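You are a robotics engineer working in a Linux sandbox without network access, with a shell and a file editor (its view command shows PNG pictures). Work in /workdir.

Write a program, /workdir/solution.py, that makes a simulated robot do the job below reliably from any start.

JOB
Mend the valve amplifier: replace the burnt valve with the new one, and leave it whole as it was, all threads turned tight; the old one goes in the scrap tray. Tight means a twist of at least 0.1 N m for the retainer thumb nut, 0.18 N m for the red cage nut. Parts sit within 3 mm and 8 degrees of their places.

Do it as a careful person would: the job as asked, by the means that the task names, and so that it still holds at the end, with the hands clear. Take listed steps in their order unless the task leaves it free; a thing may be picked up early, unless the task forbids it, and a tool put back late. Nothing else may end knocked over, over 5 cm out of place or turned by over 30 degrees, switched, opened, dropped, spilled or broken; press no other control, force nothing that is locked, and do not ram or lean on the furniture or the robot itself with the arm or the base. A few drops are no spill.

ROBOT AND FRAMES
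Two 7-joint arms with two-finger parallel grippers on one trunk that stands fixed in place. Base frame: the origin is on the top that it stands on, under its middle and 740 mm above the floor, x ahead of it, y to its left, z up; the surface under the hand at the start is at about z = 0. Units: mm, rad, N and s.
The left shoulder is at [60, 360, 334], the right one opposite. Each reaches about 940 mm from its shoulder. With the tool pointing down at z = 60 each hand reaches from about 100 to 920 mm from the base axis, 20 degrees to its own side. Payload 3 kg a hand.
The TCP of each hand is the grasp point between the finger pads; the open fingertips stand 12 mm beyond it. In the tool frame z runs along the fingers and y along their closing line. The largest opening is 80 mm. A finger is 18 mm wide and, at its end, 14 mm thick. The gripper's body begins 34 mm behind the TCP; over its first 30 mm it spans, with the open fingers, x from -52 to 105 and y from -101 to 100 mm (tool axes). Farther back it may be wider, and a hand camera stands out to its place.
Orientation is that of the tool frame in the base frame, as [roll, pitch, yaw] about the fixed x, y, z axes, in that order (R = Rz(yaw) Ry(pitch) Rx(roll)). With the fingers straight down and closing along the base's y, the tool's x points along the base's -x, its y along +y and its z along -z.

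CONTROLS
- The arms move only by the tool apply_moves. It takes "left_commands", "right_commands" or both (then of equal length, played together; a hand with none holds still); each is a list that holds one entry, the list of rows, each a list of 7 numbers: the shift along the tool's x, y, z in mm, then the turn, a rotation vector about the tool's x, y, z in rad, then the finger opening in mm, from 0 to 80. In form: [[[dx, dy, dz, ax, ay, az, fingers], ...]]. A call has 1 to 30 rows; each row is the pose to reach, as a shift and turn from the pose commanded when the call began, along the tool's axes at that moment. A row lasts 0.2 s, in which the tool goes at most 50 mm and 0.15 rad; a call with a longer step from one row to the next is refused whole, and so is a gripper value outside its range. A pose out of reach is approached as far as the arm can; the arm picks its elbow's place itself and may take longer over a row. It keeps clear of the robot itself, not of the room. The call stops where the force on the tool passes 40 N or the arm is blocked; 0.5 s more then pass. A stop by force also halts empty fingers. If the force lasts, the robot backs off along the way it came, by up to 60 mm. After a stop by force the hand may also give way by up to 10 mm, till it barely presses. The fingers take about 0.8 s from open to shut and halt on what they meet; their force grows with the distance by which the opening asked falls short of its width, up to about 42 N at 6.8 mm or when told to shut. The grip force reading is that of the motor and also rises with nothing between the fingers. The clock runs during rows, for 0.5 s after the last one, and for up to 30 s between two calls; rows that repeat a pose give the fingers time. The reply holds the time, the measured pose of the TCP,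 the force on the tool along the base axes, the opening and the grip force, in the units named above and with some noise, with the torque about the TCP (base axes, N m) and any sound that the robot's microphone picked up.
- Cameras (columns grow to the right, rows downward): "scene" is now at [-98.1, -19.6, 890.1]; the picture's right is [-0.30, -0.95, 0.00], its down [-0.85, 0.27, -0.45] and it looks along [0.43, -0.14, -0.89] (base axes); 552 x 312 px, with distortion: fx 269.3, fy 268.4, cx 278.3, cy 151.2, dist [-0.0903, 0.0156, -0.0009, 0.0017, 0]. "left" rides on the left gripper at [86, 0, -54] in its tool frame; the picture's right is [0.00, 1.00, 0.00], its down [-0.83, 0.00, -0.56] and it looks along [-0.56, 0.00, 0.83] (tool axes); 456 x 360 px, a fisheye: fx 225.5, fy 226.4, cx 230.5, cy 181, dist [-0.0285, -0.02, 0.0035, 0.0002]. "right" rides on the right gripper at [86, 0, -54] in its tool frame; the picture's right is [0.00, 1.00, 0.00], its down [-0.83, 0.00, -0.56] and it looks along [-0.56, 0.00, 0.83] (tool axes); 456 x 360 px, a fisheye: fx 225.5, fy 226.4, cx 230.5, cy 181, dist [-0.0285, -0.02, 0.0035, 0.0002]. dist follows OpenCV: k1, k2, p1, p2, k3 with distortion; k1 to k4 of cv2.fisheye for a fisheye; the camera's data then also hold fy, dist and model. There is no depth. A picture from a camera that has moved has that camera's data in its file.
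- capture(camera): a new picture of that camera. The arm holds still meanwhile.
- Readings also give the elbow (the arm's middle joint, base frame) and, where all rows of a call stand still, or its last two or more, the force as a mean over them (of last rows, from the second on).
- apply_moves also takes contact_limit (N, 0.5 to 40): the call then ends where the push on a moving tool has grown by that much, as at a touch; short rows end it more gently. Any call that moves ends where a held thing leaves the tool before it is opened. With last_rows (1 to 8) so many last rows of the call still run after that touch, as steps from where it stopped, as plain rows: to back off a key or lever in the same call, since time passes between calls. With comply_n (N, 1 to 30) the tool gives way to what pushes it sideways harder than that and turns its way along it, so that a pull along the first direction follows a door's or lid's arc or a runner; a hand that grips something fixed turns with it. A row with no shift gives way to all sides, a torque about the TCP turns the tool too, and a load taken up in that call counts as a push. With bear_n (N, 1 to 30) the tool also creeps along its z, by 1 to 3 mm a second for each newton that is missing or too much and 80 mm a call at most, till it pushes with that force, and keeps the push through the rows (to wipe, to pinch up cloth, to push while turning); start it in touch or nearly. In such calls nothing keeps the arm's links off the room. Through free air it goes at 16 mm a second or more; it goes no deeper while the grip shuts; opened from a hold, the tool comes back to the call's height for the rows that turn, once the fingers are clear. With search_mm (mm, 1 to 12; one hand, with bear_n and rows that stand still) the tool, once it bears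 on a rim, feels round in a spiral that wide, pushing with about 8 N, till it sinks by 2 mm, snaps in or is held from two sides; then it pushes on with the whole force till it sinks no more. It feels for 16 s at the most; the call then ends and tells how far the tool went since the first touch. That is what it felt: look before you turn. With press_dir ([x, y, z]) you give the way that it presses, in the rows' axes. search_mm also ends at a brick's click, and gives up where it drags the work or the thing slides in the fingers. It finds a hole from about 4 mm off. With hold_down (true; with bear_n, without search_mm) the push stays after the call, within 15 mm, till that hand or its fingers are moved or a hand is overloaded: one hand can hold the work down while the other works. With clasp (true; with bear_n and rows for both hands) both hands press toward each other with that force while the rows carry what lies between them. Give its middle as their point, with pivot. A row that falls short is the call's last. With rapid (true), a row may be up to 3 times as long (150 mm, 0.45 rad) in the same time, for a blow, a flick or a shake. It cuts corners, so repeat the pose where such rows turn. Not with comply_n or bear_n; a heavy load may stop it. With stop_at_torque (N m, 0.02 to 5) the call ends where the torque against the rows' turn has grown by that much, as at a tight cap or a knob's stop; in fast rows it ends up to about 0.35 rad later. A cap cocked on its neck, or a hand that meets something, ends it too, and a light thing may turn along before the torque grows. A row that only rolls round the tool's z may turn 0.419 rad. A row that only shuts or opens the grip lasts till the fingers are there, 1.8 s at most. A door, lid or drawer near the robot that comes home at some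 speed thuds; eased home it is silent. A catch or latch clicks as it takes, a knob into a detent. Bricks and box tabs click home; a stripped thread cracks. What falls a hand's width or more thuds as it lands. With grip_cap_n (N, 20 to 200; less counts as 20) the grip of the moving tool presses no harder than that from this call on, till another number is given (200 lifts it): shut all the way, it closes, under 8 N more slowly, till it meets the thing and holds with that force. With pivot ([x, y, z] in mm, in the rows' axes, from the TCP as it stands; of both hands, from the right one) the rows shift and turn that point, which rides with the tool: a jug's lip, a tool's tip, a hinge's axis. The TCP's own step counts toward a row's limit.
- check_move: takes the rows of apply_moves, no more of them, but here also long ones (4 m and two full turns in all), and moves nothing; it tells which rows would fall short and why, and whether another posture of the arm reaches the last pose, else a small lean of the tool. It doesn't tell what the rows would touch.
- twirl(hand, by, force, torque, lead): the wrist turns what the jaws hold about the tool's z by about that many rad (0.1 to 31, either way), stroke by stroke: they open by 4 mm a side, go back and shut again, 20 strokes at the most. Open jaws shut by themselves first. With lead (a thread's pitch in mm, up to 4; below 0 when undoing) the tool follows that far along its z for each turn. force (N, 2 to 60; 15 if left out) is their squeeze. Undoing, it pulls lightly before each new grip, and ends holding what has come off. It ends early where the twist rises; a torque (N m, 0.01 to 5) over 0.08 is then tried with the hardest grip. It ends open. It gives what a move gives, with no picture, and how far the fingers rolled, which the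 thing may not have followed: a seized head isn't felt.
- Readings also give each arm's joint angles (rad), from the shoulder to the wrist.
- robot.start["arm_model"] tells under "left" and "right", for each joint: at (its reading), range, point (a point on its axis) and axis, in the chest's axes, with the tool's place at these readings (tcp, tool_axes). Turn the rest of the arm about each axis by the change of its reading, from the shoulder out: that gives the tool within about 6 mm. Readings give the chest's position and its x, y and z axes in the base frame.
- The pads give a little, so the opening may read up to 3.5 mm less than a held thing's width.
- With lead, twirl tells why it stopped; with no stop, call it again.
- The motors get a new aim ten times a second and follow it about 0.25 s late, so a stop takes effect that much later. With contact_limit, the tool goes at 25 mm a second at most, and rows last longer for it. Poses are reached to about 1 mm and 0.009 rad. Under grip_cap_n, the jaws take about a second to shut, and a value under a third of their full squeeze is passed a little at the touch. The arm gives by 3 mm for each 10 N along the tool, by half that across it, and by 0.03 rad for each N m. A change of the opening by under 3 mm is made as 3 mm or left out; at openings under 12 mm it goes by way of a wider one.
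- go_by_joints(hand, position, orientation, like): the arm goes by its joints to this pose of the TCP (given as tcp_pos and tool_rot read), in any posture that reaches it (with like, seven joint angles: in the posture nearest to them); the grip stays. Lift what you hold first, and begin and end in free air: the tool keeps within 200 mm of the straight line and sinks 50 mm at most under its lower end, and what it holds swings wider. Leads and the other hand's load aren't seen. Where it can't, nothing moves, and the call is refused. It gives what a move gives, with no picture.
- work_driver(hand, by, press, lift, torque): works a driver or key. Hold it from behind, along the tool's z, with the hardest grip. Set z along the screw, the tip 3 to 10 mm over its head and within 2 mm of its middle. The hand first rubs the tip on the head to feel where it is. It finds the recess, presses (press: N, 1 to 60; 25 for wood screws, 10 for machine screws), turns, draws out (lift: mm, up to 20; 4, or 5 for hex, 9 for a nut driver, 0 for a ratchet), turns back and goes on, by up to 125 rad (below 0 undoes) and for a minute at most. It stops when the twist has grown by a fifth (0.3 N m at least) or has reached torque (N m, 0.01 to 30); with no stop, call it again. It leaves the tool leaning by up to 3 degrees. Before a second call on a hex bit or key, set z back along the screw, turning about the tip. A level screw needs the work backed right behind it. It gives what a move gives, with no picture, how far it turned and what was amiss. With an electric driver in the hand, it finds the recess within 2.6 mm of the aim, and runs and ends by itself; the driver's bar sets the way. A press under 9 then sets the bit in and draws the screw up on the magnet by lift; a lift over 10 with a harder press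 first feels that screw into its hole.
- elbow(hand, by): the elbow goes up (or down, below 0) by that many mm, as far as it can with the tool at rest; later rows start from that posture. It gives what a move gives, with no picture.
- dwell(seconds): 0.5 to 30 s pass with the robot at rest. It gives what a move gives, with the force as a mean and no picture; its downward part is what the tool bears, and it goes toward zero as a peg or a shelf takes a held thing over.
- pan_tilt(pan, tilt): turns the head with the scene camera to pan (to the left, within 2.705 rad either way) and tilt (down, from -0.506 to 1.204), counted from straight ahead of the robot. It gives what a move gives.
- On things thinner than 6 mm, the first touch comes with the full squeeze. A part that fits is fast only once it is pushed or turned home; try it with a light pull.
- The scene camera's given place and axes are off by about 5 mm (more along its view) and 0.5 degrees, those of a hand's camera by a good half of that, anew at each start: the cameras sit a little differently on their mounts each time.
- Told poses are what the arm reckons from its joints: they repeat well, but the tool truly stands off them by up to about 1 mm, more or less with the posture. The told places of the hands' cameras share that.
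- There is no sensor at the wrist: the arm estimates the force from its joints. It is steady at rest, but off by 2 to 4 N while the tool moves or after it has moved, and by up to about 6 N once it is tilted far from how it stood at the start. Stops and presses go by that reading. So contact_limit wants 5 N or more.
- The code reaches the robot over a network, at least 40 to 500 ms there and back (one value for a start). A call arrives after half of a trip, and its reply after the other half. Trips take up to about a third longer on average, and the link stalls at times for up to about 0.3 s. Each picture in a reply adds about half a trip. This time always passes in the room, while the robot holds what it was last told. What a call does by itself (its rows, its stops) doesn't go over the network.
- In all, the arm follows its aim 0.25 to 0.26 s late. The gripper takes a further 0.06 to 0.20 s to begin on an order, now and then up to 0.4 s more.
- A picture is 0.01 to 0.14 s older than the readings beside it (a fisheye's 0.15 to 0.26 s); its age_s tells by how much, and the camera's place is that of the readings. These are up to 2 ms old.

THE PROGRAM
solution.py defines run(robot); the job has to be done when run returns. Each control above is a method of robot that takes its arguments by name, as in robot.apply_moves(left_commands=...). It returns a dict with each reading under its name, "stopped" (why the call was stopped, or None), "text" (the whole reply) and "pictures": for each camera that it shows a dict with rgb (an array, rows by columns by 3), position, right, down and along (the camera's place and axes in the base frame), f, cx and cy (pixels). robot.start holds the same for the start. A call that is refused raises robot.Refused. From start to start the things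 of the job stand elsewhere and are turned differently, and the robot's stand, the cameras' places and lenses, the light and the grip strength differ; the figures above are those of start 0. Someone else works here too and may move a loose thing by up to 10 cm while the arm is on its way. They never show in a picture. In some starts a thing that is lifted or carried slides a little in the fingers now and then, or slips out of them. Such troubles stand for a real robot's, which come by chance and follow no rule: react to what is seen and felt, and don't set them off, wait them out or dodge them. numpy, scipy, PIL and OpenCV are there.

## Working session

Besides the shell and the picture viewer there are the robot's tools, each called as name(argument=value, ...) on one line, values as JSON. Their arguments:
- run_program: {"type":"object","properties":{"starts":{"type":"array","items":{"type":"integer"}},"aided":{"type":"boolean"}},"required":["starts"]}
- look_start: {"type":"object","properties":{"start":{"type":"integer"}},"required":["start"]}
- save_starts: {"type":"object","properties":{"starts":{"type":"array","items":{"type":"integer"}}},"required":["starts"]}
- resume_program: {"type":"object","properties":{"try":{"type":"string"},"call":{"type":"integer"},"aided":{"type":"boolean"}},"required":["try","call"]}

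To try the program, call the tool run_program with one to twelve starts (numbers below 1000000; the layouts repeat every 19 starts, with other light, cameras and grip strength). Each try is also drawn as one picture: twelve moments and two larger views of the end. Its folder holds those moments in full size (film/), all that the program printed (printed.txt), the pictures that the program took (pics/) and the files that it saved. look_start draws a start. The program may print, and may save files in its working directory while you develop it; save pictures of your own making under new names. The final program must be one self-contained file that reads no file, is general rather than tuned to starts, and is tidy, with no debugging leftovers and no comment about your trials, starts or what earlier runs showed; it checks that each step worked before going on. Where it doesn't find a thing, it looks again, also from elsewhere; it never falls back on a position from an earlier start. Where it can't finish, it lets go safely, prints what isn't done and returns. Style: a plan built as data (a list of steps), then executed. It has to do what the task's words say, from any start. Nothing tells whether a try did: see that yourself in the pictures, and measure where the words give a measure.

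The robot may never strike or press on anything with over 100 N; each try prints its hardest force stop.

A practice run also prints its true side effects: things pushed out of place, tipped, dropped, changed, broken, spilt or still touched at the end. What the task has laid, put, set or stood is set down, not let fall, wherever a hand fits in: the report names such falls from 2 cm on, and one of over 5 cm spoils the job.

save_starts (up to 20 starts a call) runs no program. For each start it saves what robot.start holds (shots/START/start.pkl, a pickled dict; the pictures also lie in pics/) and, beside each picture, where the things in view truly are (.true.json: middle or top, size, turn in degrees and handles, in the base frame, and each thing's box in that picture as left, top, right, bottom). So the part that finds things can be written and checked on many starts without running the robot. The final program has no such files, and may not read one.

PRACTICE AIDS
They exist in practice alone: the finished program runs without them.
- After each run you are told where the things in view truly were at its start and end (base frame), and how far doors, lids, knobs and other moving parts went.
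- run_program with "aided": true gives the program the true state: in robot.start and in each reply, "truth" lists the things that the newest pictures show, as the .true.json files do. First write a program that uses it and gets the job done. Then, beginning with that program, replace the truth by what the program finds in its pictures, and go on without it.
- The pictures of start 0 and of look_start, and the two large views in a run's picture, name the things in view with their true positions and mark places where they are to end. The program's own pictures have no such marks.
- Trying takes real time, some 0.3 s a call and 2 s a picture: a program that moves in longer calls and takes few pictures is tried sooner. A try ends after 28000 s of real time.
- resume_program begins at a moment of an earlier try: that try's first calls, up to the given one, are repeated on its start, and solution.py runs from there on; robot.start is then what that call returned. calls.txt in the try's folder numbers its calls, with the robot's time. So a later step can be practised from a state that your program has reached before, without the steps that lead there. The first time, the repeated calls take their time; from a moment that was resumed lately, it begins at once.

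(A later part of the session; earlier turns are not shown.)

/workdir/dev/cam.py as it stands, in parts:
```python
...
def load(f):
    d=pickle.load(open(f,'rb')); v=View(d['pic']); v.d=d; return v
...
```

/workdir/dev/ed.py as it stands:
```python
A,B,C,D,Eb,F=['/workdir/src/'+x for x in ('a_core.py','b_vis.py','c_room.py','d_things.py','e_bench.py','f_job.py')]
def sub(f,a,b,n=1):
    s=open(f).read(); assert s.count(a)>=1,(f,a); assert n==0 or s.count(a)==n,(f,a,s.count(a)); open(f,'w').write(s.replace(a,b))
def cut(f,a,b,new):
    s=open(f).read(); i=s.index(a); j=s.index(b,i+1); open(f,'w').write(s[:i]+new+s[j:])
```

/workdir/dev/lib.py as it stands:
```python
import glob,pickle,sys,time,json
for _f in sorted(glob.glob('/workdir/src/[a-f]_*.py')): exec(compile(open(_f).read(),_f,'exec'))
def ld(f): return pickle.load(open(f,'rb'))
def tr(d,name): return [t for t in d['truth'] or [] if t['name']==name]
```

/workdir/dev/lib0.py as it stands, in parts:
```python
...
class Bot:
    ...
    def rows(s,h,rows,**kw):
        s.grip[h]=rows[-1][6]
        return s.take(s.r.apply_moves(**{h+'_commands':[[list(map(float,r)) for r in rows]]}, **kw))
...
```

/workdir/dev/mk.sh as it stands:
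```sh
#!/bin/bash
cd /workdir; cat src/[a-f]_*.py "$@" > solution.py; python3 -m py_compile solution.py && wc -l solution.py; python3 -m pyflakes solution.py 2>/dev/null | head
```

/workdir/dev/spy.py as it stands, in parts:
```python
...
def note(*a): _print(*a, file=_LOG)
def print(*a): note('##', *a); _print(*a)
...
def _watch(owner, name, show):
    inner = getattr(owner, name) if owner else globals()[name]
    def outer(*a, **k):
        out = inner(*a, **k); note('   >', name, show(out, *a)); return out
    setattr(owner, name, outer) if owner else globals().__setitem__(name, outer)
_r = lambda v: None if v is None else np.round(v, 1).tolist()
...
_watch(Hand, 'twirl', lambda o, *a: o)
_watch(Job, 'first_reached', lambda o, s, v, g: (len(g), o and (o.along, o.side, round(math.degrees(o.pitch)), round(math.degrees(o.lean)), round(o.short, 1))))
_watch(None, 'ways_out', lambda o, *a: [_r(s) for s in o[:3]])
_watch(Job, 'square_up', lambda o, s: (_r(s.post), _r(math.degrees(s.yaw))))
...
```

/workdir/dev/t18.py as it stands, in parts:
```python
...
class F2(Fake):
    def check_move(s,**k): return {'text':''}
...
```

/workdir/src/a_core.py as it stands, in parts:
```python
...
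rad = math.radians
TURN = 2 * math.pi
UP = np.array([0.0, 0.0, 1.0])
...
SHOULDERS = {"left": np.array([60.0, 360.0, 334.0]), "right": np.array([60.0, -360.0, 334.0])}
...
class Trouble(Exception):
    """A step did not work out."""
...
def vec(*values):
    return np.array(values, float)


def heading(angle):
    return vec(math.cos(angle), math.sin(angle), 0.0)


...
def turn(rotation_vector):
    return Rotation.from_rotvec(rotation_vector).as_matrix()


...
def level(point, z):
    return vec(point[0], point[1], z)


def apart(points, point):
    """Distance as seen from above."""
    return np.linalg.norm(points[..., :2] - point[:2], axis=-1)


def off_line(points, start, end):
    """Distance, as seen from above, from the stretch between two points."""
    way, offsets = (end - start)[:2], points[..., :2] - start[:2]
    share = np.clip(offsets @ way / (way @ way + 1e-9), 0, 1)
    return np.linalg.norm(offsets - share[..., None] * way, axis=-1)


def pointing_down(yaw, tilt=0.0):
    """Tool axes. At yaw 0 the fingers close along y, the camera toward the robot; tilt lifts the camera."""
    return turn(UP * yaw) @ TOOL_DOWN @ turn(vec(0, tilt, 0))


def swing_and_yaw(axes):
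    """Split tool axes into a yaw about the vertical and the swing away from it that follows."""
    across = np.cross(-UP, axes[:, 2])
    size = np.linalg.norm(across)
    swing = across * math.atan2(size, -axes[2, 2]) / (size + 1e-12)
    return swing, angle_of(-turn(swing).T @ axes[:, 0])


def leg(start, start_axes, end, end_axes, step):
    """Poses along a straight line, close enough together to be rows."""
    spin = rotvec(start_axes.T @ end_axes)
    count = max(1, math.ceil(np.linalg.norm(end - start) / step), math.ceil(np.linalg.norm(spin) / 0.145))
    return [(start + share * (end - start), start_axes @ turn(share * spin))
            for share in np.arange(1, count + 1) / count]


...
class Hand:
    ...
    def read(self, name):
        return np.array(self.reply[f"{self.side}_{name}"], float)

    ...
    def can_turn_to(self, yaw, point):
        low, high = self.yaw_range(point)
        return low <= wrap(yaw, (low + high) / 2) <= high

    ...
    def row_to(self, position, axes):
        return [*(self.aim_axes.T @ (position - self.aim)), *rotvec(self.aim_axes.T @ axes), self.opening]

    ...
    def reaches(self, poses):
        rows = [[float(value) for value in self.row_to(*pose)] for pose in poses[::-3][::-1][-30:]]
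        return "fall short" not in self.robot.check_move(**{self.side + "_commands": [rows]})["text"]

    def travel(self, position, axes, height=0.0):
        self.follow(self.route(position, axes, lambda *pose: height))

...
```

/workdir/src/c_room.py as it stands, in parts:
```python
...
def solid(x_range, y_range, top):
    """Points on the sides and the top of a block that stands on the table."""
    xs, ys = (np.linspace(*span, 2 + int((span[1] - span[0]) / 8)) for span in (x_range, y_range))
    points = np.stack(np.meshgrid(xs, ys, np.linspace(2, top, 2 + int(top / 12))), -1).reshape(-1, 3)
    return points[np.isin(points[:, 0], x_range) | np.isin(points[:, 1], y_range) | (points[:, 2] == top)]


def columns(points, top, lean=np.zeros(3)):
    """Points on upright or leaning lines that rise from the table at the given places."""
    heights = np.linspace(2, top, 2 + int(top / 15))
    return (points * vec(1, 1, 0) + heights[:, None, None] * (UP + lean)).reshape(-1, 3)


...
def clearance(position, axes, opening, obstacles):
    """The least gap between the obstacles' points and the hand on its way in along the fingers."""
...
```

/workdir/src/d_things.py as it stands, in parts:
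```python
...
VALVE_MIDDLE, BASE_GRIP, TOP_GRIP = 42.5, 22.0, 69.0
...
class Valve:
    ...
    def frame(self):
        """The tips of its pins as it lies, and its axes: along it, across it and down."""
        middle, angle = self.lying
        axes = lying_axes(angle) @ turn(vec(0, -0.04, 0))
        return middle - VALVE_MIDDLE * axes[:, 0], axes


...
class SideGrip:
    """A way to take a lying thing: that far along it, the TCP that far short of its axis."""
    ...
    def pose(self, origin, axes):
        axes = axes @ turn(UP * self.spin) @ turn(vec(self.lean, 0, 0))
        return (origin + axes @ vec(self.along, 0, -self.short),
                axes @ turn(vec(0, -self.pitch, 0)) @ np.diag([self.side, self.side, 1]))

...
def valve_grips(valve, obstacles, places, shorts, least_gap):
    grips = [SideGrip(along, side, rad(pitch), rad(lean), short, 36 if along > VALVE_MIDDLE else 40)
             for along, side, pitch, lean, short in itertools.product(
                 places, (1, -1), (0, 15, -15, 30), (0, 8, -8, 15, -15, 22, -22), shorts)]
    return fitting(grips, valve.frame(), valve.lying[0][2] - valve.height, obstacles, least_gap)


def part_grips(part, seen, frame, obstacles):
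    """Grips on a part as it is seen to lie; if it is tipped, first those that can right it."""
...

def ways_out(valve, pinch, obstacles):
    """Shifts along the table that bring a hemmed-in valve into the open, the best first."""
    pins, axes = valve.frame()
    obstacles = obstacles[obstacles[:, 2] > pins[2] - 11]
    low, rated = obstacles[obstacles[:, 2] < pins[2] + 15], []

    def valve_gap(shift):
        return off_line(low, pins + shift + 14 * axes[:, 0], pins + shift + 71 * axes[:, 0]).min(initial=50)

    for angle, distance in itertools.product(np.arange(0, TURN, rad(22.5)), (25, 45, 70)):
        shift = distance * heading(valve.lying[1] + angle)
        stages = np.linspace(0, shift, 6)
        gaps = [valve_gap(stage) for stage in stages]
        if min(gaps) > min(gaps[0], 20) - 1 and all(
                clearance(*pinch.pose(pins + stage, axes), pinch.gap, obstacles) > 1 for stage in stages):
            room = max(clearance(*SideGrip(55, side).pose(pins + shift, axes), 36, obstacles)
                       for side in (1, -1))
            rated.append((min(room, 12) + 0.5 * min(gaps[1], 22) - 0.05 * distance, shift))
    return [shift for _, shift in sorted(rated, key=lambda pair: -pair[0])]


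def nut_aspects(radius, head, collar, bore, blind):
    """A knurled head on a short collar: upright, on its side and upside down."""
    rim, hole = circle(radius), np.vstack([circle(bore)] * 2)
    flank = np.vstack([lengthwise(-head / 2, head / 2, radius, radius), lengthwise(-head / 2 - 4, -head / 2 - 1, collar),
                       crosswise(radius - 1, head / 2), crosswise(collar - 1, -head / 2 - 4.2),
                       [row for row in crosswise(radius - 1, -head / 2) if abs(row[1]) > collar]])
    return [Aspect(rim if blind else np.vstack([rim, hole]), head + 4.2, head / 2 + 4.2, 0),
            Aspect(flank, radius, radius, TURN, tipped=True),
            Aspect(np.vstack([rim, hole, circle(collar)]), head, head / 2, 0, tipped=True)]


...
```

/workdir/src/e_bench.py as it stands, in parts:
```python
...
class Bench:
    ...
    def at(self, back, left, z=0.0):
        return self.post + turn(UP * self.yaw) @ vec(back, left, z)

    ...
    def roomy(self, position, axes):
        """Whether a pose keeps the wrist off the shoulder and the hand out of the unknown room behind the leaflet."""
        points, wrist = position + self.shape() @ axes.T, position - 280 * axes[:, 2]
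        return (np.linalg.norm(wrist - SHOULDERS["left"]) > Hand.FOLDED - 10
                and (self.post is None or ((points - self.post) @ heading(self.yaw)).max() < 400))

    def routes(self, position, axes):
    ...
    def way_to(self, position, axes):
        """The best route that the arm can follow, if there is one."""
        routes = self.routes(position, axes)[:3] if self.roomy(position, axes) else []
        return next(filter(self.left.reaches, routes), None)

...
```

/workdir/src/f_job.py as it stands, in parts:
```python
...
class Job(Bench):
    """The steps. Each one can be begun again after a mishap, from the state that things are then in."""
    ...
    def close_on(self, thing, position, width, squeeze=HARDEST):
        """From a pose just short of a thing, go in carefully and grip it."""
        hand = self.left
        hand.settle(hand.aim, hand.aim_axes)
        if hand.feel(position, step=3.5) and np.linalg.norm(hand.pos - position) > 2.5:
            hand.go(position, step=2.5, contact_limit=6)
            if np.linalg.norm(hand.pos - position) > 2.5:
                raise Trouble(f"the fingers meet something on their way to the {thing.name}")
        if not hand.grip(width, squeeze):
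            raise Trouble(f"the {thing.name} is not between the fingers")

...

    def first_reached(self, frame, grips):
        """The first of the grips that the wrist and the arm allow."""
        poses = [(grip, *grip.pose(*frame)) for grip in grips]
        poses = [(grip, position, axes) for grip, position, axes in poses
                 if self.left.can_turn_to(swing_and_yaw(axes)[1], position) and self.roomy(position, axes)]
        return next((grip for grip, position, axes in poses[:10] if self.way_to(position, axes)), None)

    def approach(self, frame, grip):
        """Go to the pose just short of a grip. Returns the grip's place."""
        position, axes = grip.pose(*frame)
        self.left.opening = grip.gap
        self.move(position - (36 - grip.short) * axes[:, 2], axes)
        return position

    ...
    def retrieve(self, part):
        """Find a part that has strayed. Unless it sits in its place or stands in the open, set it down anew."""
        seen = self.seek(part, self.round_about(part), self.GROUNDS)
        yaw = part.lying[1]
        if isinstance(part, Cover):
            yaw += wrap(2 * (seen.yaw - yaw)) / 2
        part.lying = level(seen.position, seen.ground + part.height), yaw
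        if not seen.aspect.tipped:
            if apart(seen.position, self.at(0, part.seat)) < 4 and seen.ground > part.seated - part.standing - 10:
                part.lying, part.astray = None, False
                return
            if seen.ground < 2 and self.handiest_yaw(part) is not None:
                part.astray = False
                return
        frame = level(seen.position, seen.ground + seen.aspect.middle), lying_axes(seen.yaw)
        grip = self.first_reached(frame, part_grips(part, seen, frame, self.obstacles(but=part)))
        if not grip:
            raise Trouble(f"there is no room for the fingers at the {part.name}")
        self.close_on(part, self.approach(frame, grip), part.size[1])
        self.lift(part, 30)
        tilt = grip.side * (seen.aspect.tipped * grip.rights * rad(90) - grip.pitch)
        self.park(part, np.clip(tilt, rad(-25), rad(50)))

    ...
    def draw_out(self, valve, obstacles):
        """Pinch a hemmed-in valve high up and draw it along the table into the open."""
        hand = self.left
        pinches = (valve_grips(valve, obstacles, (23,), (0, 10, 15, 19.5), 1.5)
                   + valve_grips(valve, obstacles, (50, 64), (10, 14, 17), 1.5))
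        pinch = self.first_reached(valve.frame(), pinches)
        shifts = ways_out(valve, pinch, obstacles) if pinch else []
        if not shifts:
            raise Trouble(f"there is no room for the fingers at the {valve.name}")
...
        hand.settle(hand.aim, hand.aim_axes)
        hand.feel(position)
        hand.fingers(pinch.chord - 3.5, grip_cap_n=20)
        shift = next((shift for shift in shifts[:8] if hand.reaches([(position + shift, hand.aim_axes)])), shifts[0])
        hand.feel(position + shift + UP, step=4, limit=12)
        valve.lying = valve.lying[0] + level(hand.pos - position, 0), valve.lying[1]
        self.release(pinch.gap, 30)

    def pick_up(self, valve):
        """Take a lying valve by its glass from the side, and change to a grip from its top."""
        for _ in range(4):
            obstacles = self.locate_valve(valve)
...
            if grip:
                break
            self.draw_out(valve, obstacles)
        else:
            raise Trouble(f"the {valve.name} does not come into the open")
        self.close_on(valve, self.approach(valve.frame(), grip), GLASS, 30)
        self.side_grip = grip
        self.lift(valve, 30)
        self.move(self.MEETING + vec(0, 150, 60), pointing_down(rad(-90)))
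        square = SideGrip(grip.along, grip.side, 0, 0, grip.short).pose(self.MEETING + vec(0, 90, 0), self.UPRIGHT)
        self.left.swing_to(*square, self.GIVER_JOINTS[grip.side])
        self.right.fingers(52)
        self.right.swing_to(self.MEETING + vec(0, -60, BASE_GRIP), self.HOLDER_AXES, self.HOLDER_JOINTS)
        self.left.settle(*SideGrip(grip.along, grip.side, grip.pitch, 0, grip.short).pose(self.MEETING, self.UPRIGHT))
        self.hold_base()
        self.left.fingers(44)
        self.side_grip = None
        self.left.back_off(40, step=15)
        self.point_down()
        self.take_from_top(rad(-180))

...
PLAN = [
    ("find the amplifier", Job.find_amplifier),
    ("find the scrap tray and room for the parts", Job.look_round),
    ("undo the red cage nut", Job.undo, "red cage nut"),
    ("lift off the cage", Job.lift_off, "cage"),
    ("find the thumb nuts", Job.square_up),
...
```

View /workdir/dev/o.png

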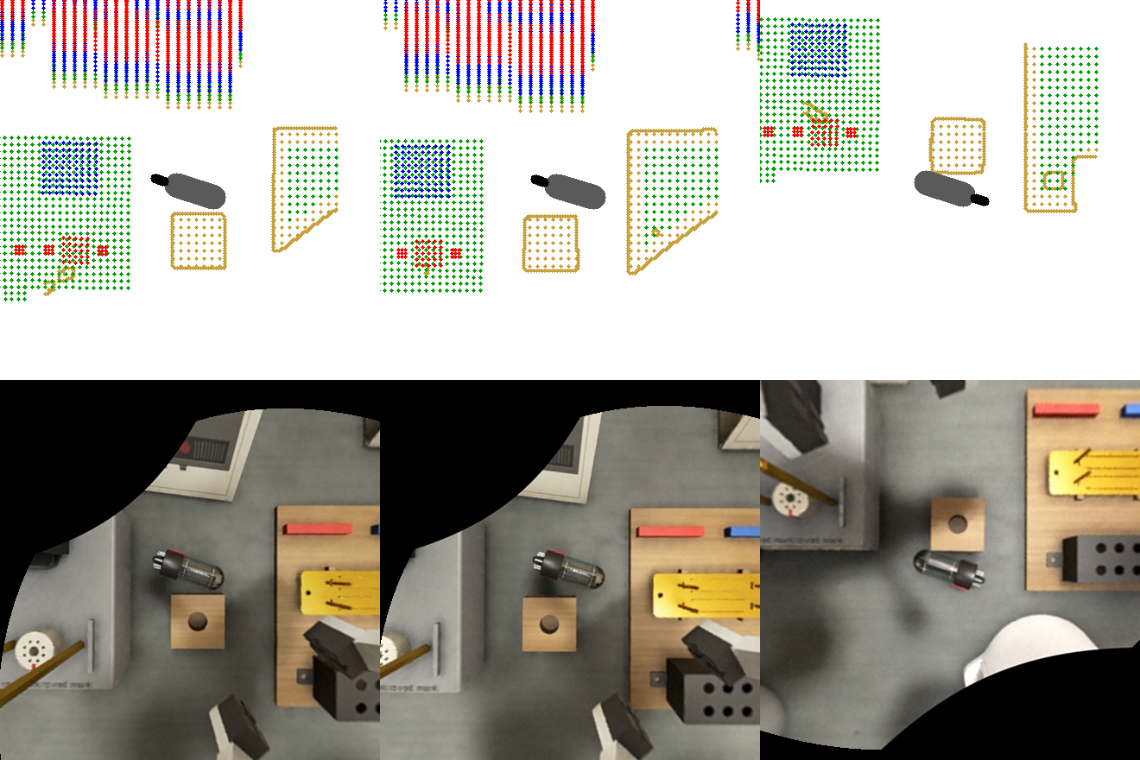

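```bash
cd /workdir; cat > dev/x5.py <<'EOF'
def probe(self):
    h=self.left
    self.right.travel(*self.RIGHT_REST[:2])
    for yaw in (-18,-108,-198):
        h.travel(vec(330,-150,330),pointing_down(rad(yaw)),330)
        for P in (vec(187,-250,35),vec(150,-180,35)):
          for d in (0,45,90):
            out=[]
            for t in (0,8,15,22,30,38):
                axes=turn(np.cross(UP,heading(rad(d)))*rad(t))@pointing_down(rad(yaw))
                w=P-280*axes[:,2]
                ok=h.reaches(leg(h.aim,h.aim_axes,P+UP*40,axes,30)+leg(P+UP*40,axes,P,axes,30))
                out.append('%d%s'%(np.linalg.norm(w-SHOULDERS['right']),'+' if ok else '-'))
            note('PROBE',yaw,P[:2],d,' '.join(out))
PLAN[:]=[('probe',probe)]
EOF
dev/mk.sh dev/spy.py dev/x5.py; python3 - <<'EOF'
import pickle
L=pickle.load(open('/workdir/dev/layouts.pkl','rb')); print(type(L), len(L)); k=list(L)[0] if isinstance(L,dict) else 0; print(str(L[k])[:900])
EOF
```

```text
1786 solution.py
<class 'dict'> 19
(array([304., -88.]), (79, -232, -68), {'valve cage': {'name': 'valve cage', 'centre': [304.0, -88.0, 107.0], 'size': [224.0, 54.0, 109.0], 'yaw': -90.0, 'tilt': 0, 'foot_top_z': [52.0, 161.0], 'box': [28, -60, 214, 31]}, 'new valve': {'name': 'new valve', 'centre': [383.0, -320.0, 15.0], 'size': [32.0, 32.0, 85.0], 'yaw': -158.0, 'tilt': 93, 'foot_top_z': [-8.0, 38.0], 'box': [36, 20, 72, 58]}, 'red cage nut': {'name': 'red cage nut', 'centre': [304.0, -88.0, 170.0], 'size': [28.0, 28.0, 17.0], 'yaw': -90.0, 'tilt': 0, 'foot_top_z': [161.0, 178.0]}, 'burnt valve': {'name': 'burnt valve', 'centre': [304.0, -153.0, 96.0], 'size': [32.0, 32.0, 85.0], 'yaw': -90.0, 'tilt': 0, 'foot_top_z': [53.0, 139.0], 'box': [75, -35, 117, -5]}, 'leaflet': {'name': 'leaflet', 'centre': [599.0,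 -154.0, 133.0], 'size': [420.0, 193.0, 265.0], 'yaw': -87.0, 'tilt': 0, 'foot_top_z': [0.0, 265.0], 'box': [1, 5
```

run_program(starts=[37], aided=true)

```text
start 37: the program ran to its end; ended at 21 s after 112 calls; force stops 0; side effects: none; picture: runs/021_start37/film.png
truly, at the start (base frame, mm): valve cage middle [254.0, -38.0, 107.0], turned -90.0 degrees; new valve middle [187.0, -248.0, 15.0], turned -11.0 degrees; red cage nut middle [254.0, -38.0, 170.0], turned -90.0 degrees; burnt valve middle [254.0, -103.0, 96.0], turned -90.0 degrees; scrap top [291.0, 238.0, 4.0], turned -118.0 degrees; leaflet middle [505.0, 12.0, 133.0], turned -90.0 degrees; red bar magnet middle [371.0, -383.0, 13.0], turned -90.0 degrees; blue bar magnet middle [371.0, -487.0, 13.0], turned -90.0 degrees; brass base plate middle [298.0, -435.0, 31.0], turned -90.0 degrees; leaflet middle [570.0, -660.0, 133.0], turned -90.0 degrees; valve amplifier middle [299.0, -40.0, 87.0], turned -90.0 degrees; cover board middle [281.0, -435.0, 8.0], turned -90.0 degrees
truly, at the end (base frame, mm): valve cage middle [254.0, -38.0, 107.0], turned -90.0 degrees; new valve middle [187.0, -248.0, 15.0], turned -11.0 degrees; red cage nut middle [254.0, -38.0, 170.0], turned -90.0 degrees; burnt valve middle [254.0, -103.0, 96.0], turned -90.0 degrees; scrap top [291.0, 238.0, 4.0], turned -118.0 degrees; valve amplifier middle [299.0, -40.0, 87.0], turned -90.0 degrees; leaflet middle [505.0, 12.0, 133.0], turned -90.0 degrees; valve amplifier tone knob middle [203.0, -35.0, 32.0], turned to 0.0 degrees (shut 0.0, open 300.0); valve holding block middle [238.0, -258.0, 11.0], turned -91.0 degrees; valve amplifier volume knob middle [203.0, 22.0, 32.0],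 turned to 0.0 degrees (shut 0.0, open 300.0); red bar magnet middle [371.0, -383.0, 13.0], turned -90.0 degrees; blue bar magnet middle [371.0, -487.0, 13.0], turned -90.0 degrees; leaflet middle [570.0, -660.0, 133.0], turned -90.0 degrees; brass base plate middle [298.0, -435.0, 31.0], turned -90.0 degrees; pickup cover middle [198.0, -435.0, 25.0], turned -90.0 degrees; cover board middle [281.0, -435.0, 8.0], turned -90.0 degrees
truly, parts that move: valve amplifier tone knob turns from 0 (shut) to 300 (open) degrees: 0 at the start, 0 to 0 on the way, 0 at the end; valve amplifier volume knob turns from 0 (shut) to 300 (open) degrees: 0 at the start, 0 to 0 on the way, 0 at the end
The amplifier is mended.
```

```bash
cd /workdir; grep PROBE runs/021_start37/log.txt; grep CHECK runs/021_start37/log.txt | sed -e 's/.*(row [0-9]*: //; s/; short.*//' | sort | uniq -c
```

```text
PROBE -18 [ 187. -250.] 0 169- 200- 229- 259+ 294+ 328+
PROBE -18 [ 187. -250.] 45 169- 208- 242- 275+ 312+ 349+
PROBE -18 [ 187. -250.] 90 169- 196- 224- 252- 286- 319+
PROBE -18 [ 150. -180.] 0 202- 222+ 244+ 268+ 297+ 327+
PROBE -18 [ 150. -180.] 45 202- 239+ 272+ 305+ 341+ 377+
PROBE -18 [ 150. -180.] 90 202- 237+ 269+ 301+ 337+ 372+
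PROBE -108 [ 187. -250.] 0 169+ 200+ 229+ 259+ 294+ 328+
PROBE -108 [ 187. -250.] 45 169+ 208+ 242+ 275+ 312+ 349+
PROBE -108 [ 187. -250.] 90 169+ 196+ 224+ 252+ 286+ 319+
PROBE -108 [ 150. -180.] 0 202+ 222+ 244+ 268+ 297+ 327+
PROBE -108 [ 150. -180.] 45 202+ 239+ 272+ 305+ 341+ 377+
PROBE -108 [ 150. -180.] 90 202+ 237+ 269+ 301+ 337+ 372+
PROBE -198 [ 187. -250.] 0 169- 200- 229- 259+ 294+ 328+
PROBE -198 [ 187. -250.] 45 169- 208- 242- 275+ 312+ 349+
PROBE -198 [ 187. -250.] 90 169- 196- 224- 252- 286- 319+
PROBE -198 [ 150. -180.] 0 202- 222- 244+ 268+ 297+ 327+
PROBE -198 [ 150. -180.] 45 202- 239+ 272+ 305+ 341+ 377+
PROBE -198 [ 150. -180.] 90 202- 237+ 269+ 301+ 337+ 372+
     29 the arm would meet the robot's body
```

```bash
cd /workdir; cat > /tmp/e.py <<'EOF'
exec(open('dev/ed.py').read())
cut(D,'def ways_out','def nut_aspects','''def ways_out(valve, obstacles):
    """Shifts along the table that bring a hemmed-in valve toward the open, the best first."""
    pins, axes = valve.frame()
    obstacles = obstacles[(obstacles[:, 2] > pins[2] - 11) & (apart(obstacles, pins) < 320)]
    low, rated = obstacles[obstacles[:, 2] < pins[2] + 15], []

    def valve_gap(shift):
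        return off_line(low, pins + shift + 14 * axes[:, 0], pins + shift + 71 * axes[:, 0]).min(initial=50)

    for angle, distance in itertools.product(np.arange(0, TURN, rad(22.5)), (15, 28, 45, 70)):
        shift = distance * heading(valve.lying[1] + angle)
        gaps = [valve_gap(stage) for stage in np.linspace(0, shift, 6)]
        if min(gaps) > min(gaps[0], 20) - 1:
            room = max(clearance(*SideGrip(along, side, 0, rad(lean), 2).pose(pins + shift, axes), 36, obstacles)
                       for along, side, lean in itertools.product((52, 63), (1, -1), (0, 10, -10)))
            rated.append((min(room, 10) + 0.5 * min(gaps[1], 22) + 0.1 * min(gaps[-1], 35) - 0.04 * distance, shift))
    return [shift for _, shift in sorted(rated, key=lambda pair: -pair[0])]


def drags(valve, obstacles):
    """Pinches high up on a valve, each with a shift that the hand has room to draw it by, the best first."""
    pins, axes = valve.frame()
    pinches = valve_grips(valve, obstacles, (23, 50, 64), (0, 10, 14, 17, 19.5), 1.5)
    pinches = [pinch for pinch in pinches if pinch.short < 18 or pinch.along < VALVE_MIDDLE]
    obstacles = obstacles[(obstacles[:, 2] > pins[2] - 11) & (apart(obstacles, pins) < 320)]
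    for shift, pinch in itertools.product(ways_out(valve, obstacles), pinches):
        if all(clearance(*pinch.pose(pins + stage, axes), pinch.gap, obstacles) > 1
               for stage in np.linspace(shift, shift / 5, 5)):
            yield pinch, shift


''')
cut(F,'    def first_reached','    def approach','''    def reach_test(self, frame):
        """A test whether the wrist and the arm allow a grip. It asks the robot once for each slant of the hand."""
        known = {}

        def test(grip):
            position, axes = grip.pose(*frame)
            slant = grip.side, grip.pitch, grip.lean, grip.spin
            if slant not in known:
                known[slant] = (self.left.can_turn_to(swing_and_yaw(axes)[1], position)
                                and self.way_to(position, axes) is not None)
            return known[slant]

        return test

''')
sub(F,'grip = self.first_reached(frame, part_grips(part, seen, frame, self.obstacles(but=part)))','grip = next(filter(self.reach_test(frame), part_grips(part, seen, frame, self.obstacles(but=part))), None)')
sub(F,'''            grip = self.first_reached(valve.frame(), valve_grips(valve, obstacles, (55, 50, 60, 65), (0,), 2.5))
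''','''            grips = valve_grips(valve, obstacles, (55, 50, 60, 65), (0,), 2.5)
            grip = next(filter(self.reach_test(valve.frame()), grips), None)
''')
cut(F,'''        hand = self.left
        pinches = (''','''        position = self.approach(valve.frame(), pinch)''','''        hand, reached = self.left, self.reach_test(valve.frame())
        for pinch, shift in drags(valve, obstacles):
            if reached(pinch) and self.roomy(*pinch.pose(valve.frame()[0] + shift, valve.frame()[1])):
                break
        else:
            raise Trouble(f"there is no room for the fingers at the {valve.name}")
''')
sub(F,'''        shift = next((shift for shift in shifts[:8] if hand.reaches([(position + shift, hand.aim_axes)])), shifts[0])
''','')
sub(Eb,'''        """Whether a pose keeps the wrist off the shoulder and the hand out of the unknown room behind the leaflet."""''','''        """Whether a pose keeps the wrist off the shoulders and the hand out of the unknown room behind the leaflet."""''')
sub(Eb,'''Hand.FOLDED - 10
                and''','''Hand.FOLDED - 10
                and np.linalg.norm(wrist - SHOULDERS["right"]) > 150
                and''')
sub(A,'''        rows = [[float(value) for value in self.row_to(*pose)] for pose in poses[::-3][::-1][-30:]]
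        return "fall short" not in self.robot.check_move(**{self.side + "_commands": [rows]})["text"]
''','''        rows = np.array([self.row_to(*pose) for pose in poses[::-3][::-1][-30:]])
        for before, spin in zip(rows[:, 3:6], rows[1:, 3:6]):
            if np.linalg.norm(spin - before) > math.pi:     # past a half turn, the turn goes on the same way round
                spin *= 1 - TURN / np.linalg.norm(spin)
        return "fall short" not in self.robot.check_move(**{self.side + "_commands": [rows.tolist()]})["text"]
''')
sub('dev/spy.py',"""_watch(Job, 'first_reached', lambda o, s, v, g: (len(g), o and (o.along, o.side, round(math.degrees(o.pitch)), round(math.degrees(o.lean)), round(o.short, 1))))
_watch(None, 'ways_out', lambda o, *a: [_r(s) for s in o[:3]])""","""_watch(Job, 'approach', lambda _, s, f, o: (o.along, o.side, round(math.degrees(o.pitch)), round(math.degrees(o.lean)), round(o.short, 1), round(math.degrees(o.spin))))""")
EOF
python3 /tmp/e.py; cat > dev/t30.py <<'EOF'
exec(open('dev/lib.py').read())
import random
from multiprocessing import Pool
class R: start={'left_tcp_pos':[0,0,0],'left_tool_rot':[0,0,0],'right_tcp_pos':[0,0,0],'right_tool_rot':[0,0,0]}
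LAY=pickle.load(open('dev/layouts.pkl','rb'))
def box(c,sx,sy,yaw,top): return solid((-sx/2,sx/2),(-sy/2,sy/2),top)@turn(UP*yaw).T+level(c,0)
def world(k):
    N,_,T=LAY[k]; J=Job(R()); J.post=level(N,0); J.yaw=0.0
    for p in J.parts.values(): p.lying=level(J.at(*p.parking[:2]),p.height),p.parking[2]
    lf=T['leaflet']; a=rad(lf['yaw']+90); c=level(lf['centre'],0)
    feet=np.array([c-(99-d)*heading(a)+s*heading(a+rad(90)) for s in np.arange(-214,215,12) for d in (0,12,24)])
    J.leaflets=columns(feet,265,0.33*heading(0))
    b=T.get('valve holding block'); b=(vec(*b['centre']),rad(b['yaw'])) if b else (J.at(12,-207),0)
    wood=[box(b[0],62,62,b[1],21),box(J.at(27,-397),215,170,0,21),box(J.at(27,-397),180,135,0,49)]
    v=T['new valve']; J.new.lying=level(v['centre'],15),rad(v['yaw']+84)
    return J,np.vstack([J.obstacles()]+wood)
def sim(a):
    k,seed=a; J,obs=world(k); V=J.new; rng=random.Random(seed); log=[]; t0=time.time()
    if seed:
        for _ in range(200):
            c=V.lying[0]+rng.uniform(50,100)*heading(rng.uniform(0,TURN)); h=heading(V.lying[1])
            if off_line(obs[obs[:,2]<55],c-28*h,c+28*h).min()>19: V.lying=c,V.lying[1]; break
    J.way_to=lambda p,ax: [1] if J.roomy(p,ax) and (np.linalg.norm(p-280*ax[:,2]-SHOULDERS['right'])>165) else None
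    d=lambda g:(g.along,g.side,round(math.degrees(g.pitch)),round(math.degrees(g.lean)),round(g.short,1))
    for _ in range(4):
        ok=J.reach_test(V.frame()); g=next(filter(ok,valve_grips(V,obs,(55,50,60,65),(0,),2.5)),None)
        if g: return k,seed,'OK',log,d(g),round(time.time()-t0)
        for p,s in drags(V,obs):
            if ok(p) and J.roomy(*p.pose(V.frame()[0]+s,V.frame()[1])): break
        else: break
        log.append((d(p),np.round(s[:2]).astype(int).tolist())); V.lying=V.lying[0]+s,V.lying[1]
    return k,seed,'FAIL',log,np.round(V.lying[0]-J.post)[:2].tolist(),round(math.degrees(V.lying[1])),round(time.time()-t0)
if __name__=='__main__':
    with Pool(8) as P:
        for r in P.map(sim,[(k,0) for k in sorted(LAY)]): print(*r)
        rs=P.map(sim,[(k,s*100+k) for k in sorted(LAY) for s in range(1,1+int(sys.argv[1]))])
        print(sum(r[2]=='OK' for r in rs),len(rs))
        for r in rs:
            if r[2]!='OK': print(*r)
EOF
nproc; OMP_NUM_THREADS=1 timeout 550 python3 dev/t30.py 3; python3 -c "
import pickle
L=pickle.load(open('dev/layouts.pkl','rb')); print(L[9][2].get('cover board'), [k for k in L if 'valve holding block' not in L[k][2]])"
```

```text
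2
0 0 OK [] (60, -1, 0, 0, 0.0) 1
1 0 OK [] (60, 1, 0, 8, np.float64(4.0)) 1
2 0 OK [] (65, 1, 0, -8, np.float64(4.2)) 1
3 0 OK [] (50, 1, 0, 8, np.float64(3.6)) 1
4 0 OK [] (55, -1, -15, 0, np.float64(1.0)) 1
5 0 OK [] (60, 1, 0, 8, np.float64(4.0)) 1
6 0 OK [((23, -1, 0, 0, 19.5), [-19, -67])] (55, -1, 0, 0, 0.0) 8
7 0 OK [((23, 1, -15, 15, 19.5), [18, -41])] (55, 1, 0, 0, 0.0) 7
8 0 OK [] (55, 1, 0, 0, 0.0) 1
9 0 OK [((23, -1, 30, 0, 19.5), [4, -45])] (65, -1, 0, 0, 0.0) 7
10 0 OK [] (50, 1, 0, 15, np.float64(7.3)) 1
11 0 OK [] (55, 1, -15, 8, np.float64(5.4)) 1
12 0 FAIL [] [-78.0, -26.0] 76 5
13 0 OK [] (50, -1, 0, 8, np.float64(3.6)) 0
14 0 OK [] (50, 1, 0, 15, np.float64(7.3)) 1
15 0 OK [] (65, 1, 0, -8, np.float64(4.2)) 1
16 0 OK [] (55, 1, 0, 0, 0.0) 1
17 0 OK [] (55, -1, 0, -8, np.float64(3.8)) 1
18 0 OK [] (55, 1, 0, -15, np.float64(7.5)) 1
51 57
7 107 FAIL [] [160.0, -108.0] 91 12
7 207 FAIL [] [176.0, -105.0] 91 12
9 309 FAIL [] [123.0, -196.0] 252 14
10 210 FAIL [] [83.0, -172.0] -3 12
10 310 FAIL [] [-33.0, -148.0] -3 11
13 113 FAIL [((23, -1, 0, 22, 14.0), [-26, 11]), ((50, -1, 0, 22, 14.0), [6, 14]), ((23, -1, 15, 22, 14.0), [0, 15]), ((50, -1, 15, 22, 17.0), [-14, 6])] [-139.0, 69.0] 0 13
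None [1, 4, 5, 6, 8, 11, 12, 13, 14, 16, 18]
```

```bash
cd /workdir; cat > /tmp/t.py <<'EOF'
import pickle,glob,re
L=pickle.load(open('dev/layouts.pkl','rb'))
for k in L:
    T=L[k][2]
    for run in sorted(glob.glob('runs/0[12]*_start*')):
        if int(run.split('start')[1])%19!=k: continue
        for f in sorted(glob.glob(run+'/c*.pkl'))[:14]:
            if 'valve holding block' in T and 'cover board' in T: break
            for t in pickle.load(open(f,'rb')).get('truth') or []:
                if t['name'] in('valve holding block','cover board'): T.setdefault(t['name'],t)
    N=L[k][0]; r=lambda t:t and (round(t['centre'][0]-N[0]),round(t['centre'][1]-N[1]),round(t['yaw']))
    print(k,N,'valve',r(T['new valve']),'block',r(T.get('valve holding block')),'leaf',r(T['leaflet']),(T.get('cover board') or {}).get('size'))
pickle.dump(L,open('dev/layouts.pkl','wb'))
EOF
python3 /tmp/t.py; ls -d runs/*start12 runs/*start31; grep -h "^##" runs/017_start31/log.txt | head -5 | cut -c1-150
```

```text
0 [304. -88.] valve (79, -232, -158) block (12, -207, -90) leaf (295, -66, -87) [190.0, 240.0, 15.0]
1 [254. 112.] valve (-28, -229, 110) block (-40, -182, -68) leaf (263, 1, -94) [190.0, 240.0, 15.0]
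2 [304.  12.] valve (41, -263, -83) block (12, -207, -90) leaf (314, 107, -91) [190.0, 240.0, 15.0]
3 [304. -88.] valve (-99, -54, -129) block (12, -207, -90) leaf (282, -9, -99) [190.0, 240.0, 15.0]
4 [304. -38.] valve (-92, -75, -80) block (12, -207, -90) leaf (286, 41, -87) [190.0, 240.0, 15.0]
5 [254.  12.] valve (-24, -261, 90) block (12, -207, -90) leaf (261, -25, -90) [190.0, 240.0, 15.0]
6 [304. -38.] valve (10, -176, 170) block (21, -250, -93) leaf (276, -70, -86) [190.0, 240.0, 15.0]
7 [254. -38.] valve (160, -196, 7) block (99, -207, -99) leaf (307, 40, -93) [190.0, 240.0, 15.0]
8 [304.  62.] valve (-91, -180, 102) block (-107, -132, -93) leaf (309, -44, -89) [190.0, 240.0, 15.0]
9 [304.  12.] valve (70, -196, 168) block (12, -207, -90) leaf (275, -53, -97) [190.0, 240.0, 15.0]
10 [304.  12.] valve (25, -179, -87) block (81, -233, -112) leaf (277, -43, -95) [190.0, 240.0, 15.0]
11 [254. -38.] valve (85, -238, 12) block (19, -222, -112) leaf (295, 65, -86) [190.0, 240.0, 15.0]
12 [304.  12.] valve (-78, -26, -8) block (12, -207, -90) leaf (286, -58, -84) [190.0, 240.0, 15.0]
13 [254. 112.] valve (-111, -54, -84) block (-87, -109, -114) leaf (298, 111, -91) [190.0, 240.0, 15.0]
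14 [254. -38.] valve (-102, -20, -158) block None leaf (280, -93, -91) None
15 [304.  12.] valve (41, -266, -77) block (12, -207, -90) leaf (276, -61, -92) [190.0, 240.0, 15.0]
16 [254.  62.] valve (-83, -173, -162) block None leaf (269, -91, -93) None
17 [304. -88.] valve (-101, -169, 159) block (12, -207, -90) leaf (271, 57, -86) [190.0, 240.0, 15.0]
18 [254. -38.] valve (-67, -210, -11) block (-16, -220, -91) leaf (251, 50, -90) [190.0, 240.0, 15.0]
runs/014_start12
runs/015_start12
runs/016_start12
runs/017_start31
## Mishap: stopped in row 1 (left hand): the force on the tool passed its limit at 40 N (the readings are from after the stop); the commanded pose is 
## The amplifier is mended.
```

```bash
cd /workdir; grep -v "^      T" runs/017_start31/log.txt | grep -n "first_reached\|ways_out\|draw_out\|pick_up.close_on" | sed -e 's/, / /g' | cut -c1-170 | head -20; cat > /tmp/t.py <<'EOF'
exec(open('dev/t30.py').read().split("if __name__")[0])
J,obs=world(12); V=J.new
d=lambda g:(g.along,g.side,round(math.degrees(g.pitch)),round(math.degrees(g.lean)),round(g.short,1))
P=valve_grips(V,obs,(23,50,64),(0,10,14,17,19.5),1.5); print([d(p) for p in P][:12],len(P)); print([np.round(s[:2]) for s in ways_out(V,obs)][:8])
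EOF
python3 /tmp/t.py
```

```text
319:   > first_reached (0 None)
320:   > first_reached (8 (23 1 -15 -22 15.0))
321:   > ways_out [[-43.8 10.5 0.0] [-44.4 -7.0 0.0] [-38.4 -23.5 0.0]]
322:301 t596 fit_new_valve.pick_up.draw_out.approach_valve.move L [206.9 -36.1 48.1] yaw -100 tilt 25 F [-1.6 1.0 1.4] Tz 0.08 w 39.9 0.0   
323:302 t597 fit_new_valve.pick_up.draw_out.settle L [206.5 -36.2 48.1] yaw -100 tilt 25 F [-1.3 -0.1 2.3] Tz -0.02 w 39.9 0.0   
324:303 t599 fit_new_valve.pick_up.draw_out.settle L [206.5 -34.4 49.1] yaw -100 tilt 25 F [-0.1 0.8 2.9] Tz -0.06 w 39.9 0.1   
325:304 t600 fit_new_valve.pick_up.draw_out.settle L [206.6 -34.5 48.8] yaw -100 tilt 25 F [1.0 2.1 1.7] Tz -0.11 w 39.9 0.1   
326:305 t603 fit_new_valve.pick_up.draw_out.feel L [214.7 -31.5 29.6] yaw -100 tilt 25 F [-0.8 0.3 1.7] Tz 0.09 w 39.9 0.0 {'contact_limit': 8}  
327:306 t604 fit_new_valve.pick_up.draw_out.fingers L [214.7 -31.6 29.6] yaw -100 tilt 25 F [-0.5 0.2 1.8] Tz 0.09 w 30.4 17.2 {'grip_cap_n': 20}  
328:307 t607 fit_new_valve.pick_up.draw_out.feel L [171.0 -20.7 30.0] yaw -100 tilt 25 F [-0.4 -0.6 1.9] Tz 0.03 w 30.4 17.7 {'contact_limit': 12}  
329:308 t608 fit_new_valve.pick_up.draw_out.release.fingers L [171.1 -21.1 30.1] yaw -100 tilt 25 F [-0.6 -1.0 1.9] Tz 0.01 w 40.6 0.1   
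330:309 t610 fit_new_valve.pick_up.draw_out.release.back_off L [158.6 -25.1 57.9] yaw -100 tilt 25 F [-0.2 0.6 1.1] Tz -0.22 w 40.6 0.2   
335:   > first_reached (32 (55 1 0 -8 np.float64(3.8)))
337:315 t620 fit_new_valve.pick_up.close_on.settle L [179.2 10.0 50.7] yaw -100 tilt 8 F [0.2 -1.2 2.2] Tz 0.03 w 36.6 0.0   
338:316 t621 fit_new_valve.pick_up.close_on.settle L [179.7 10.3 49.9] yaw -100 tilt 8 F [0.3 -1.3 2.1] Tz -0.06 w 36.6 0.2   
339:317 t624 fit_new_valve.pick_up.close_on.feel L [183.7 8.5 18.3] yaw -100 tilt 8 F [0.4 -0.4 1.9] Tz 0.15 w 36.6 0.2 {'contact_limit': 8}  
340:318 t626 fit_new_valve.pick_up.close_on.grip.fingers L [183.7 8.5 18.4] yaw -100 tilt 8 F [0.8 -0.1 1.7] Tz 0.15 w 27.4 26.9 {'grip_cap_n': 30}  
[] 0
[array([-44.,  11.]), array([-45.,  -7.]), array([-36.,  27.]), array([-56.,  42.]), array([-68.,  17.]), array([-69., -10.]), array([-60., -36.]), array([-39., -23.])]
```

```bash
cd /workdir; cat > /tmp/t.py <<'EOF'
import glob,re,ast,math
for run in sorted(glob.glob('runs/01[2-8]_*')+glob.glob('runs/020_*')):
    try: L=open(run+'/log.txt').read().splitlines()
    except: continue
    last={}; where=''; touched=set(); out=[]
    for l in L:
        if l.startswith('      TRUE'):
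            try: T=ast.literal_eval(l[11:])
            except: continue
            for n,c,y,t in T:
                if n=='nut': continue
                if n in last and not grips-last[n][1] and 15<math.dist(c[:2],last[n][0][:2])<130: out.append((n,round(math.dist(c[:2],last[n][0][:2])),where))
                last[n]=(c,grips)
        elif l[:1].isdigit():
            if l.startswith('1 '): grips=0
            where=l.split()[1]; grips+=('grip_cap' in l)
    if out: print(run[5:],out)
EOF
python3 /tmp/t.py
```

```text
014_start0 [('burnt valve', 62, 'scrap_burnt_valve.locate_valve.overlook')]
014_start1 [('burnt valve', 71, 'scrap_burnt_valve.locate_valve.overlook')]
014_start12 [('burnt valve', 67, 'scrap_burnt_valve.locate_valve.overlook')]
014_start3 [('burnt valve', 69, 'scrap_burnt_valve.locate_valve.overlook')]
014_start9 [('burnt valve', 64, 'scrap_burnt_valve.locate_valve.overlook')]
017_start28 [('burnt valve', 61, 'scrap_burnt_valve.locate_valve.overlook')]
017_start29 [('burnt valve', 63, 'scrap_burnt_valve.locate_valve.overlook')]
017_start34 [('burnt valve', 59, 'scrap_burnt_valve.locate_valve.overlook')]
018_start20 [('burnt valve', 74, 'scrap_burnt_valve.locate_valve.overlook')]
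018_start22 [('burnt valve', 57, 'scrap_burnt_valve.locate_valve.overlook')]
018_start24 [('burnt valve', 66, 'scrap_burnt_valve.locate_valve.overlook')]
018_start26 [('burnt valve', 87, 'scrap_burnt_valve.locate_valve.overlook')]
018_start27 [('burnt valve', 71, 'scrap_burnt_valve.locate_valve.overlook')]
018_start34 [('burnt valve', 69, 'scrap_burnt_valve.locate_valve.overlook')]
020_start21 [('burnt valve', 66, 'scrap_burnt_valve.locate_tray.overlook')]
020_start23 [('burnt valve', 67, 'scrap_burnt_valve.locate_tray.overlook')]
020_start25 [('burnt valve', 67, 'scrap_burnt_valve.locate_tray.overlook')]
020_start27 [('burnt valve', 68, 'scrap_burnt_valve.locate_tray.overlook'), ('retainer', 74, 'put_back.take')]
020_start28 [('burnt valve', 62, 'scrap_burnt_valve.locate_tray.overlook')]
020_start30 [('burnt valve', 63, 'scrap_burnt_valve.locate_tray.overlook')]
020_start32 [('burnt valve', 61, 'scrap_burnt_valve.locate_tray.overlook')]
020_start37 [('burnt valve', 66, 'scrap_burnt_valve.locate_tray.overlook')]
```

```bash
cd /workdir; for r in runs/020_start{21,23,25,27,30,32} runs/018_start{20,24,26,34}; do echo "== $r" $(grep -v "^      T" $r/log.txt | grep "fit_new_valve.lower_onto\( \|.feel\)\|fit_new_valve L" | sed -e 's/.*L \[[^ ]* [^ ]* \([^]]*\)\].*F \[[^ ]* [^ ]* \([^]]*\)\]/z\1 F\2/; s/Tz.* w \([0-9.]*\) [0-9.]*/w\1/; s/{.contact.*8}//; s/STOP stopped in row [0-9]*[ ,]*//; s/(left hand): the force on the tool changed.*/touch/; s/; the command.*//; s/, / /g' | cut -c1-110); done; for r in runs/020_start{21,23,25,30,32}; do echo "== $r" $(grep -v "^      T" $r/log.txt | grep "\(put_back\|start_thread\).lower_onto\( \|.feel\)" | sed -e 's/.*L \[[^ ]* [^ ]* \([^]]*\)\].*F \[[^ ]* [^ ]* \([^]]*\)\]/z\1/; s/Tz.* w \([0-9.]*\) [0-9.]*//; s/{.contact.*8}//; s/STOP stopped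 in row [0-9]*[ ,]*//; s/(left hand): the force on the tool changed.*/touch/; s/; the command.*//; s/, / /g; s/{.bear.*4}/SEARCH/' | cut -c1-50); done
```

```text
== runs/020_start21 z142.5 F0.7 w28.1 z126.2 F0.6 w28.1 touch z124.8 F7.3 w27.9 {'bear_n': 10 'search_mm': 4} z123.2 F29.8 w27.9 {'bear_n': 30} HEARD snap
== runs/020_start23 z143.8 F0.4 w28.1 z124.1 F0.3 w28.1 touch z122.8 F29.9 w28.1 {'bear_n': 30} HEARD snap
== runs/020_start25 z143.4 F-0.2 w28.0 z125.2 F0.2 w28.0 touch z124.2 F28.9 w28.0 {'bear_n': 30} HEARD snap
== runs/020_start27 z143.3 F-2.2 w28.1 z121.9 F-0.1 w28.1 z120.4 F30.1 w28.4 {'bear_n': 30} HEARD snap
== runs/020_start30 z143.0 F1.5 w28.2 z137.0 F2.0 w28.2 touch z125.1 F4.5 w28.2 {'bear_n': 10 'search_mm': 4} (left hand): it sank and bears again or is held from two sides z124.1 F29.1 w27.9 {'bear_n': 30} HEARD snap
== runs/020_start32 z142.2 F2.4 w27.9 z138.1 F1.3 w27.9 touch z126.4 F1.4 w27.9 {'bear_n': 10 'search_mm': 4} (left hand): it sank and bears again or is held from two sides z125.1 F32.6 w27.9 {'bear_n': 30} HEARD snap
== runs/018_start20 z143.3 F2.4 w28.0 z123.7 F1.2 w28.0 touch z121.9 F26.4 w28.0 {'bear_n': 30} HEARD snap
== runs/018_start24 z143.7 F1.4 w27.6 z125.5 F2.1 w27.6 touch z123.9 F6.6 w26.6 {'bear_n': 10 'search_mm': 4} z122.7 F28.6 w26.6 {'bear_n': 30} HEARD snap
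== runs/018_start26 z142.6 F1.3 w28.2 z123.1 F2.5 w28.2 touch z121.5 F29.0 w27.9 {'bear_n': 30} HEARD snap
== runs/018_start34 z142.0 F-3.2 w27.9 z126.7 F-0.1 w27.9 touch z125.8 F6.7 w26.7 {'bear_n': 10 'search_mm': 4} z124.5 F1.1 w26.7 {'bear_n': 30} (left hand): the force on the tool passed its limit at 42 N (the readings are
== runs/020_start21 z166.8 z161.1 touch z147.2 SEARCH (left hand): it sank and bears agai z178.9 z166.5 touch z159.2 SEARCH (left hand): it sank and bears agai z178.7 z166.3 touch z159.2 SEARCH (left hand): it sank and bears agai z164.5 z145.1 touch z201.9 z187.9 touch z182.2 SEARCH (left hand): it sank and bears agai
== runs/020_start23 z167.1 z146.9 z177.9 z165.3 touch z158.9 SEARCH (left hand): it sank and bears agai z178.3 z158.2 touch z165.2 z144.6 z202.5 z188.1 touch z182.5 SEARCH (left hand): it sank and bears agai
== runs/020_start25 z167.0 z147.0 z180.0 z164.9 touch z158.9 SEARCH (left hand): it sank and bears agai z177.9 z158.3 touch z165.2 z146.2 touch z201.8 z182.5 touch
== runs/020_start30 z167.2 z146.8 z179.0 z166.1 touch z158.9 SEARCH (left hand): it sank and bears agai z179.0 z165.7 touch z158.9 SEARCH (left hand): it sank and bears agai z165.5 z144.7 touch z202.3 z182.5 touch
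== runs/020_start32 z166.8 z146.9 touch z178.6 z165.5 touch z158.1 SEARCH (left hand): it sank and bears agai z178.2 z165.7 touch z158.5 SEARCH (left hand): it sank and bears agai z165.2 z158.3 touch z145.1 SEARCH (left hand): it sank and bears agai z204.5 z187.9 touch z181.9 SEARCH (left hand): it sank and bears agai
```

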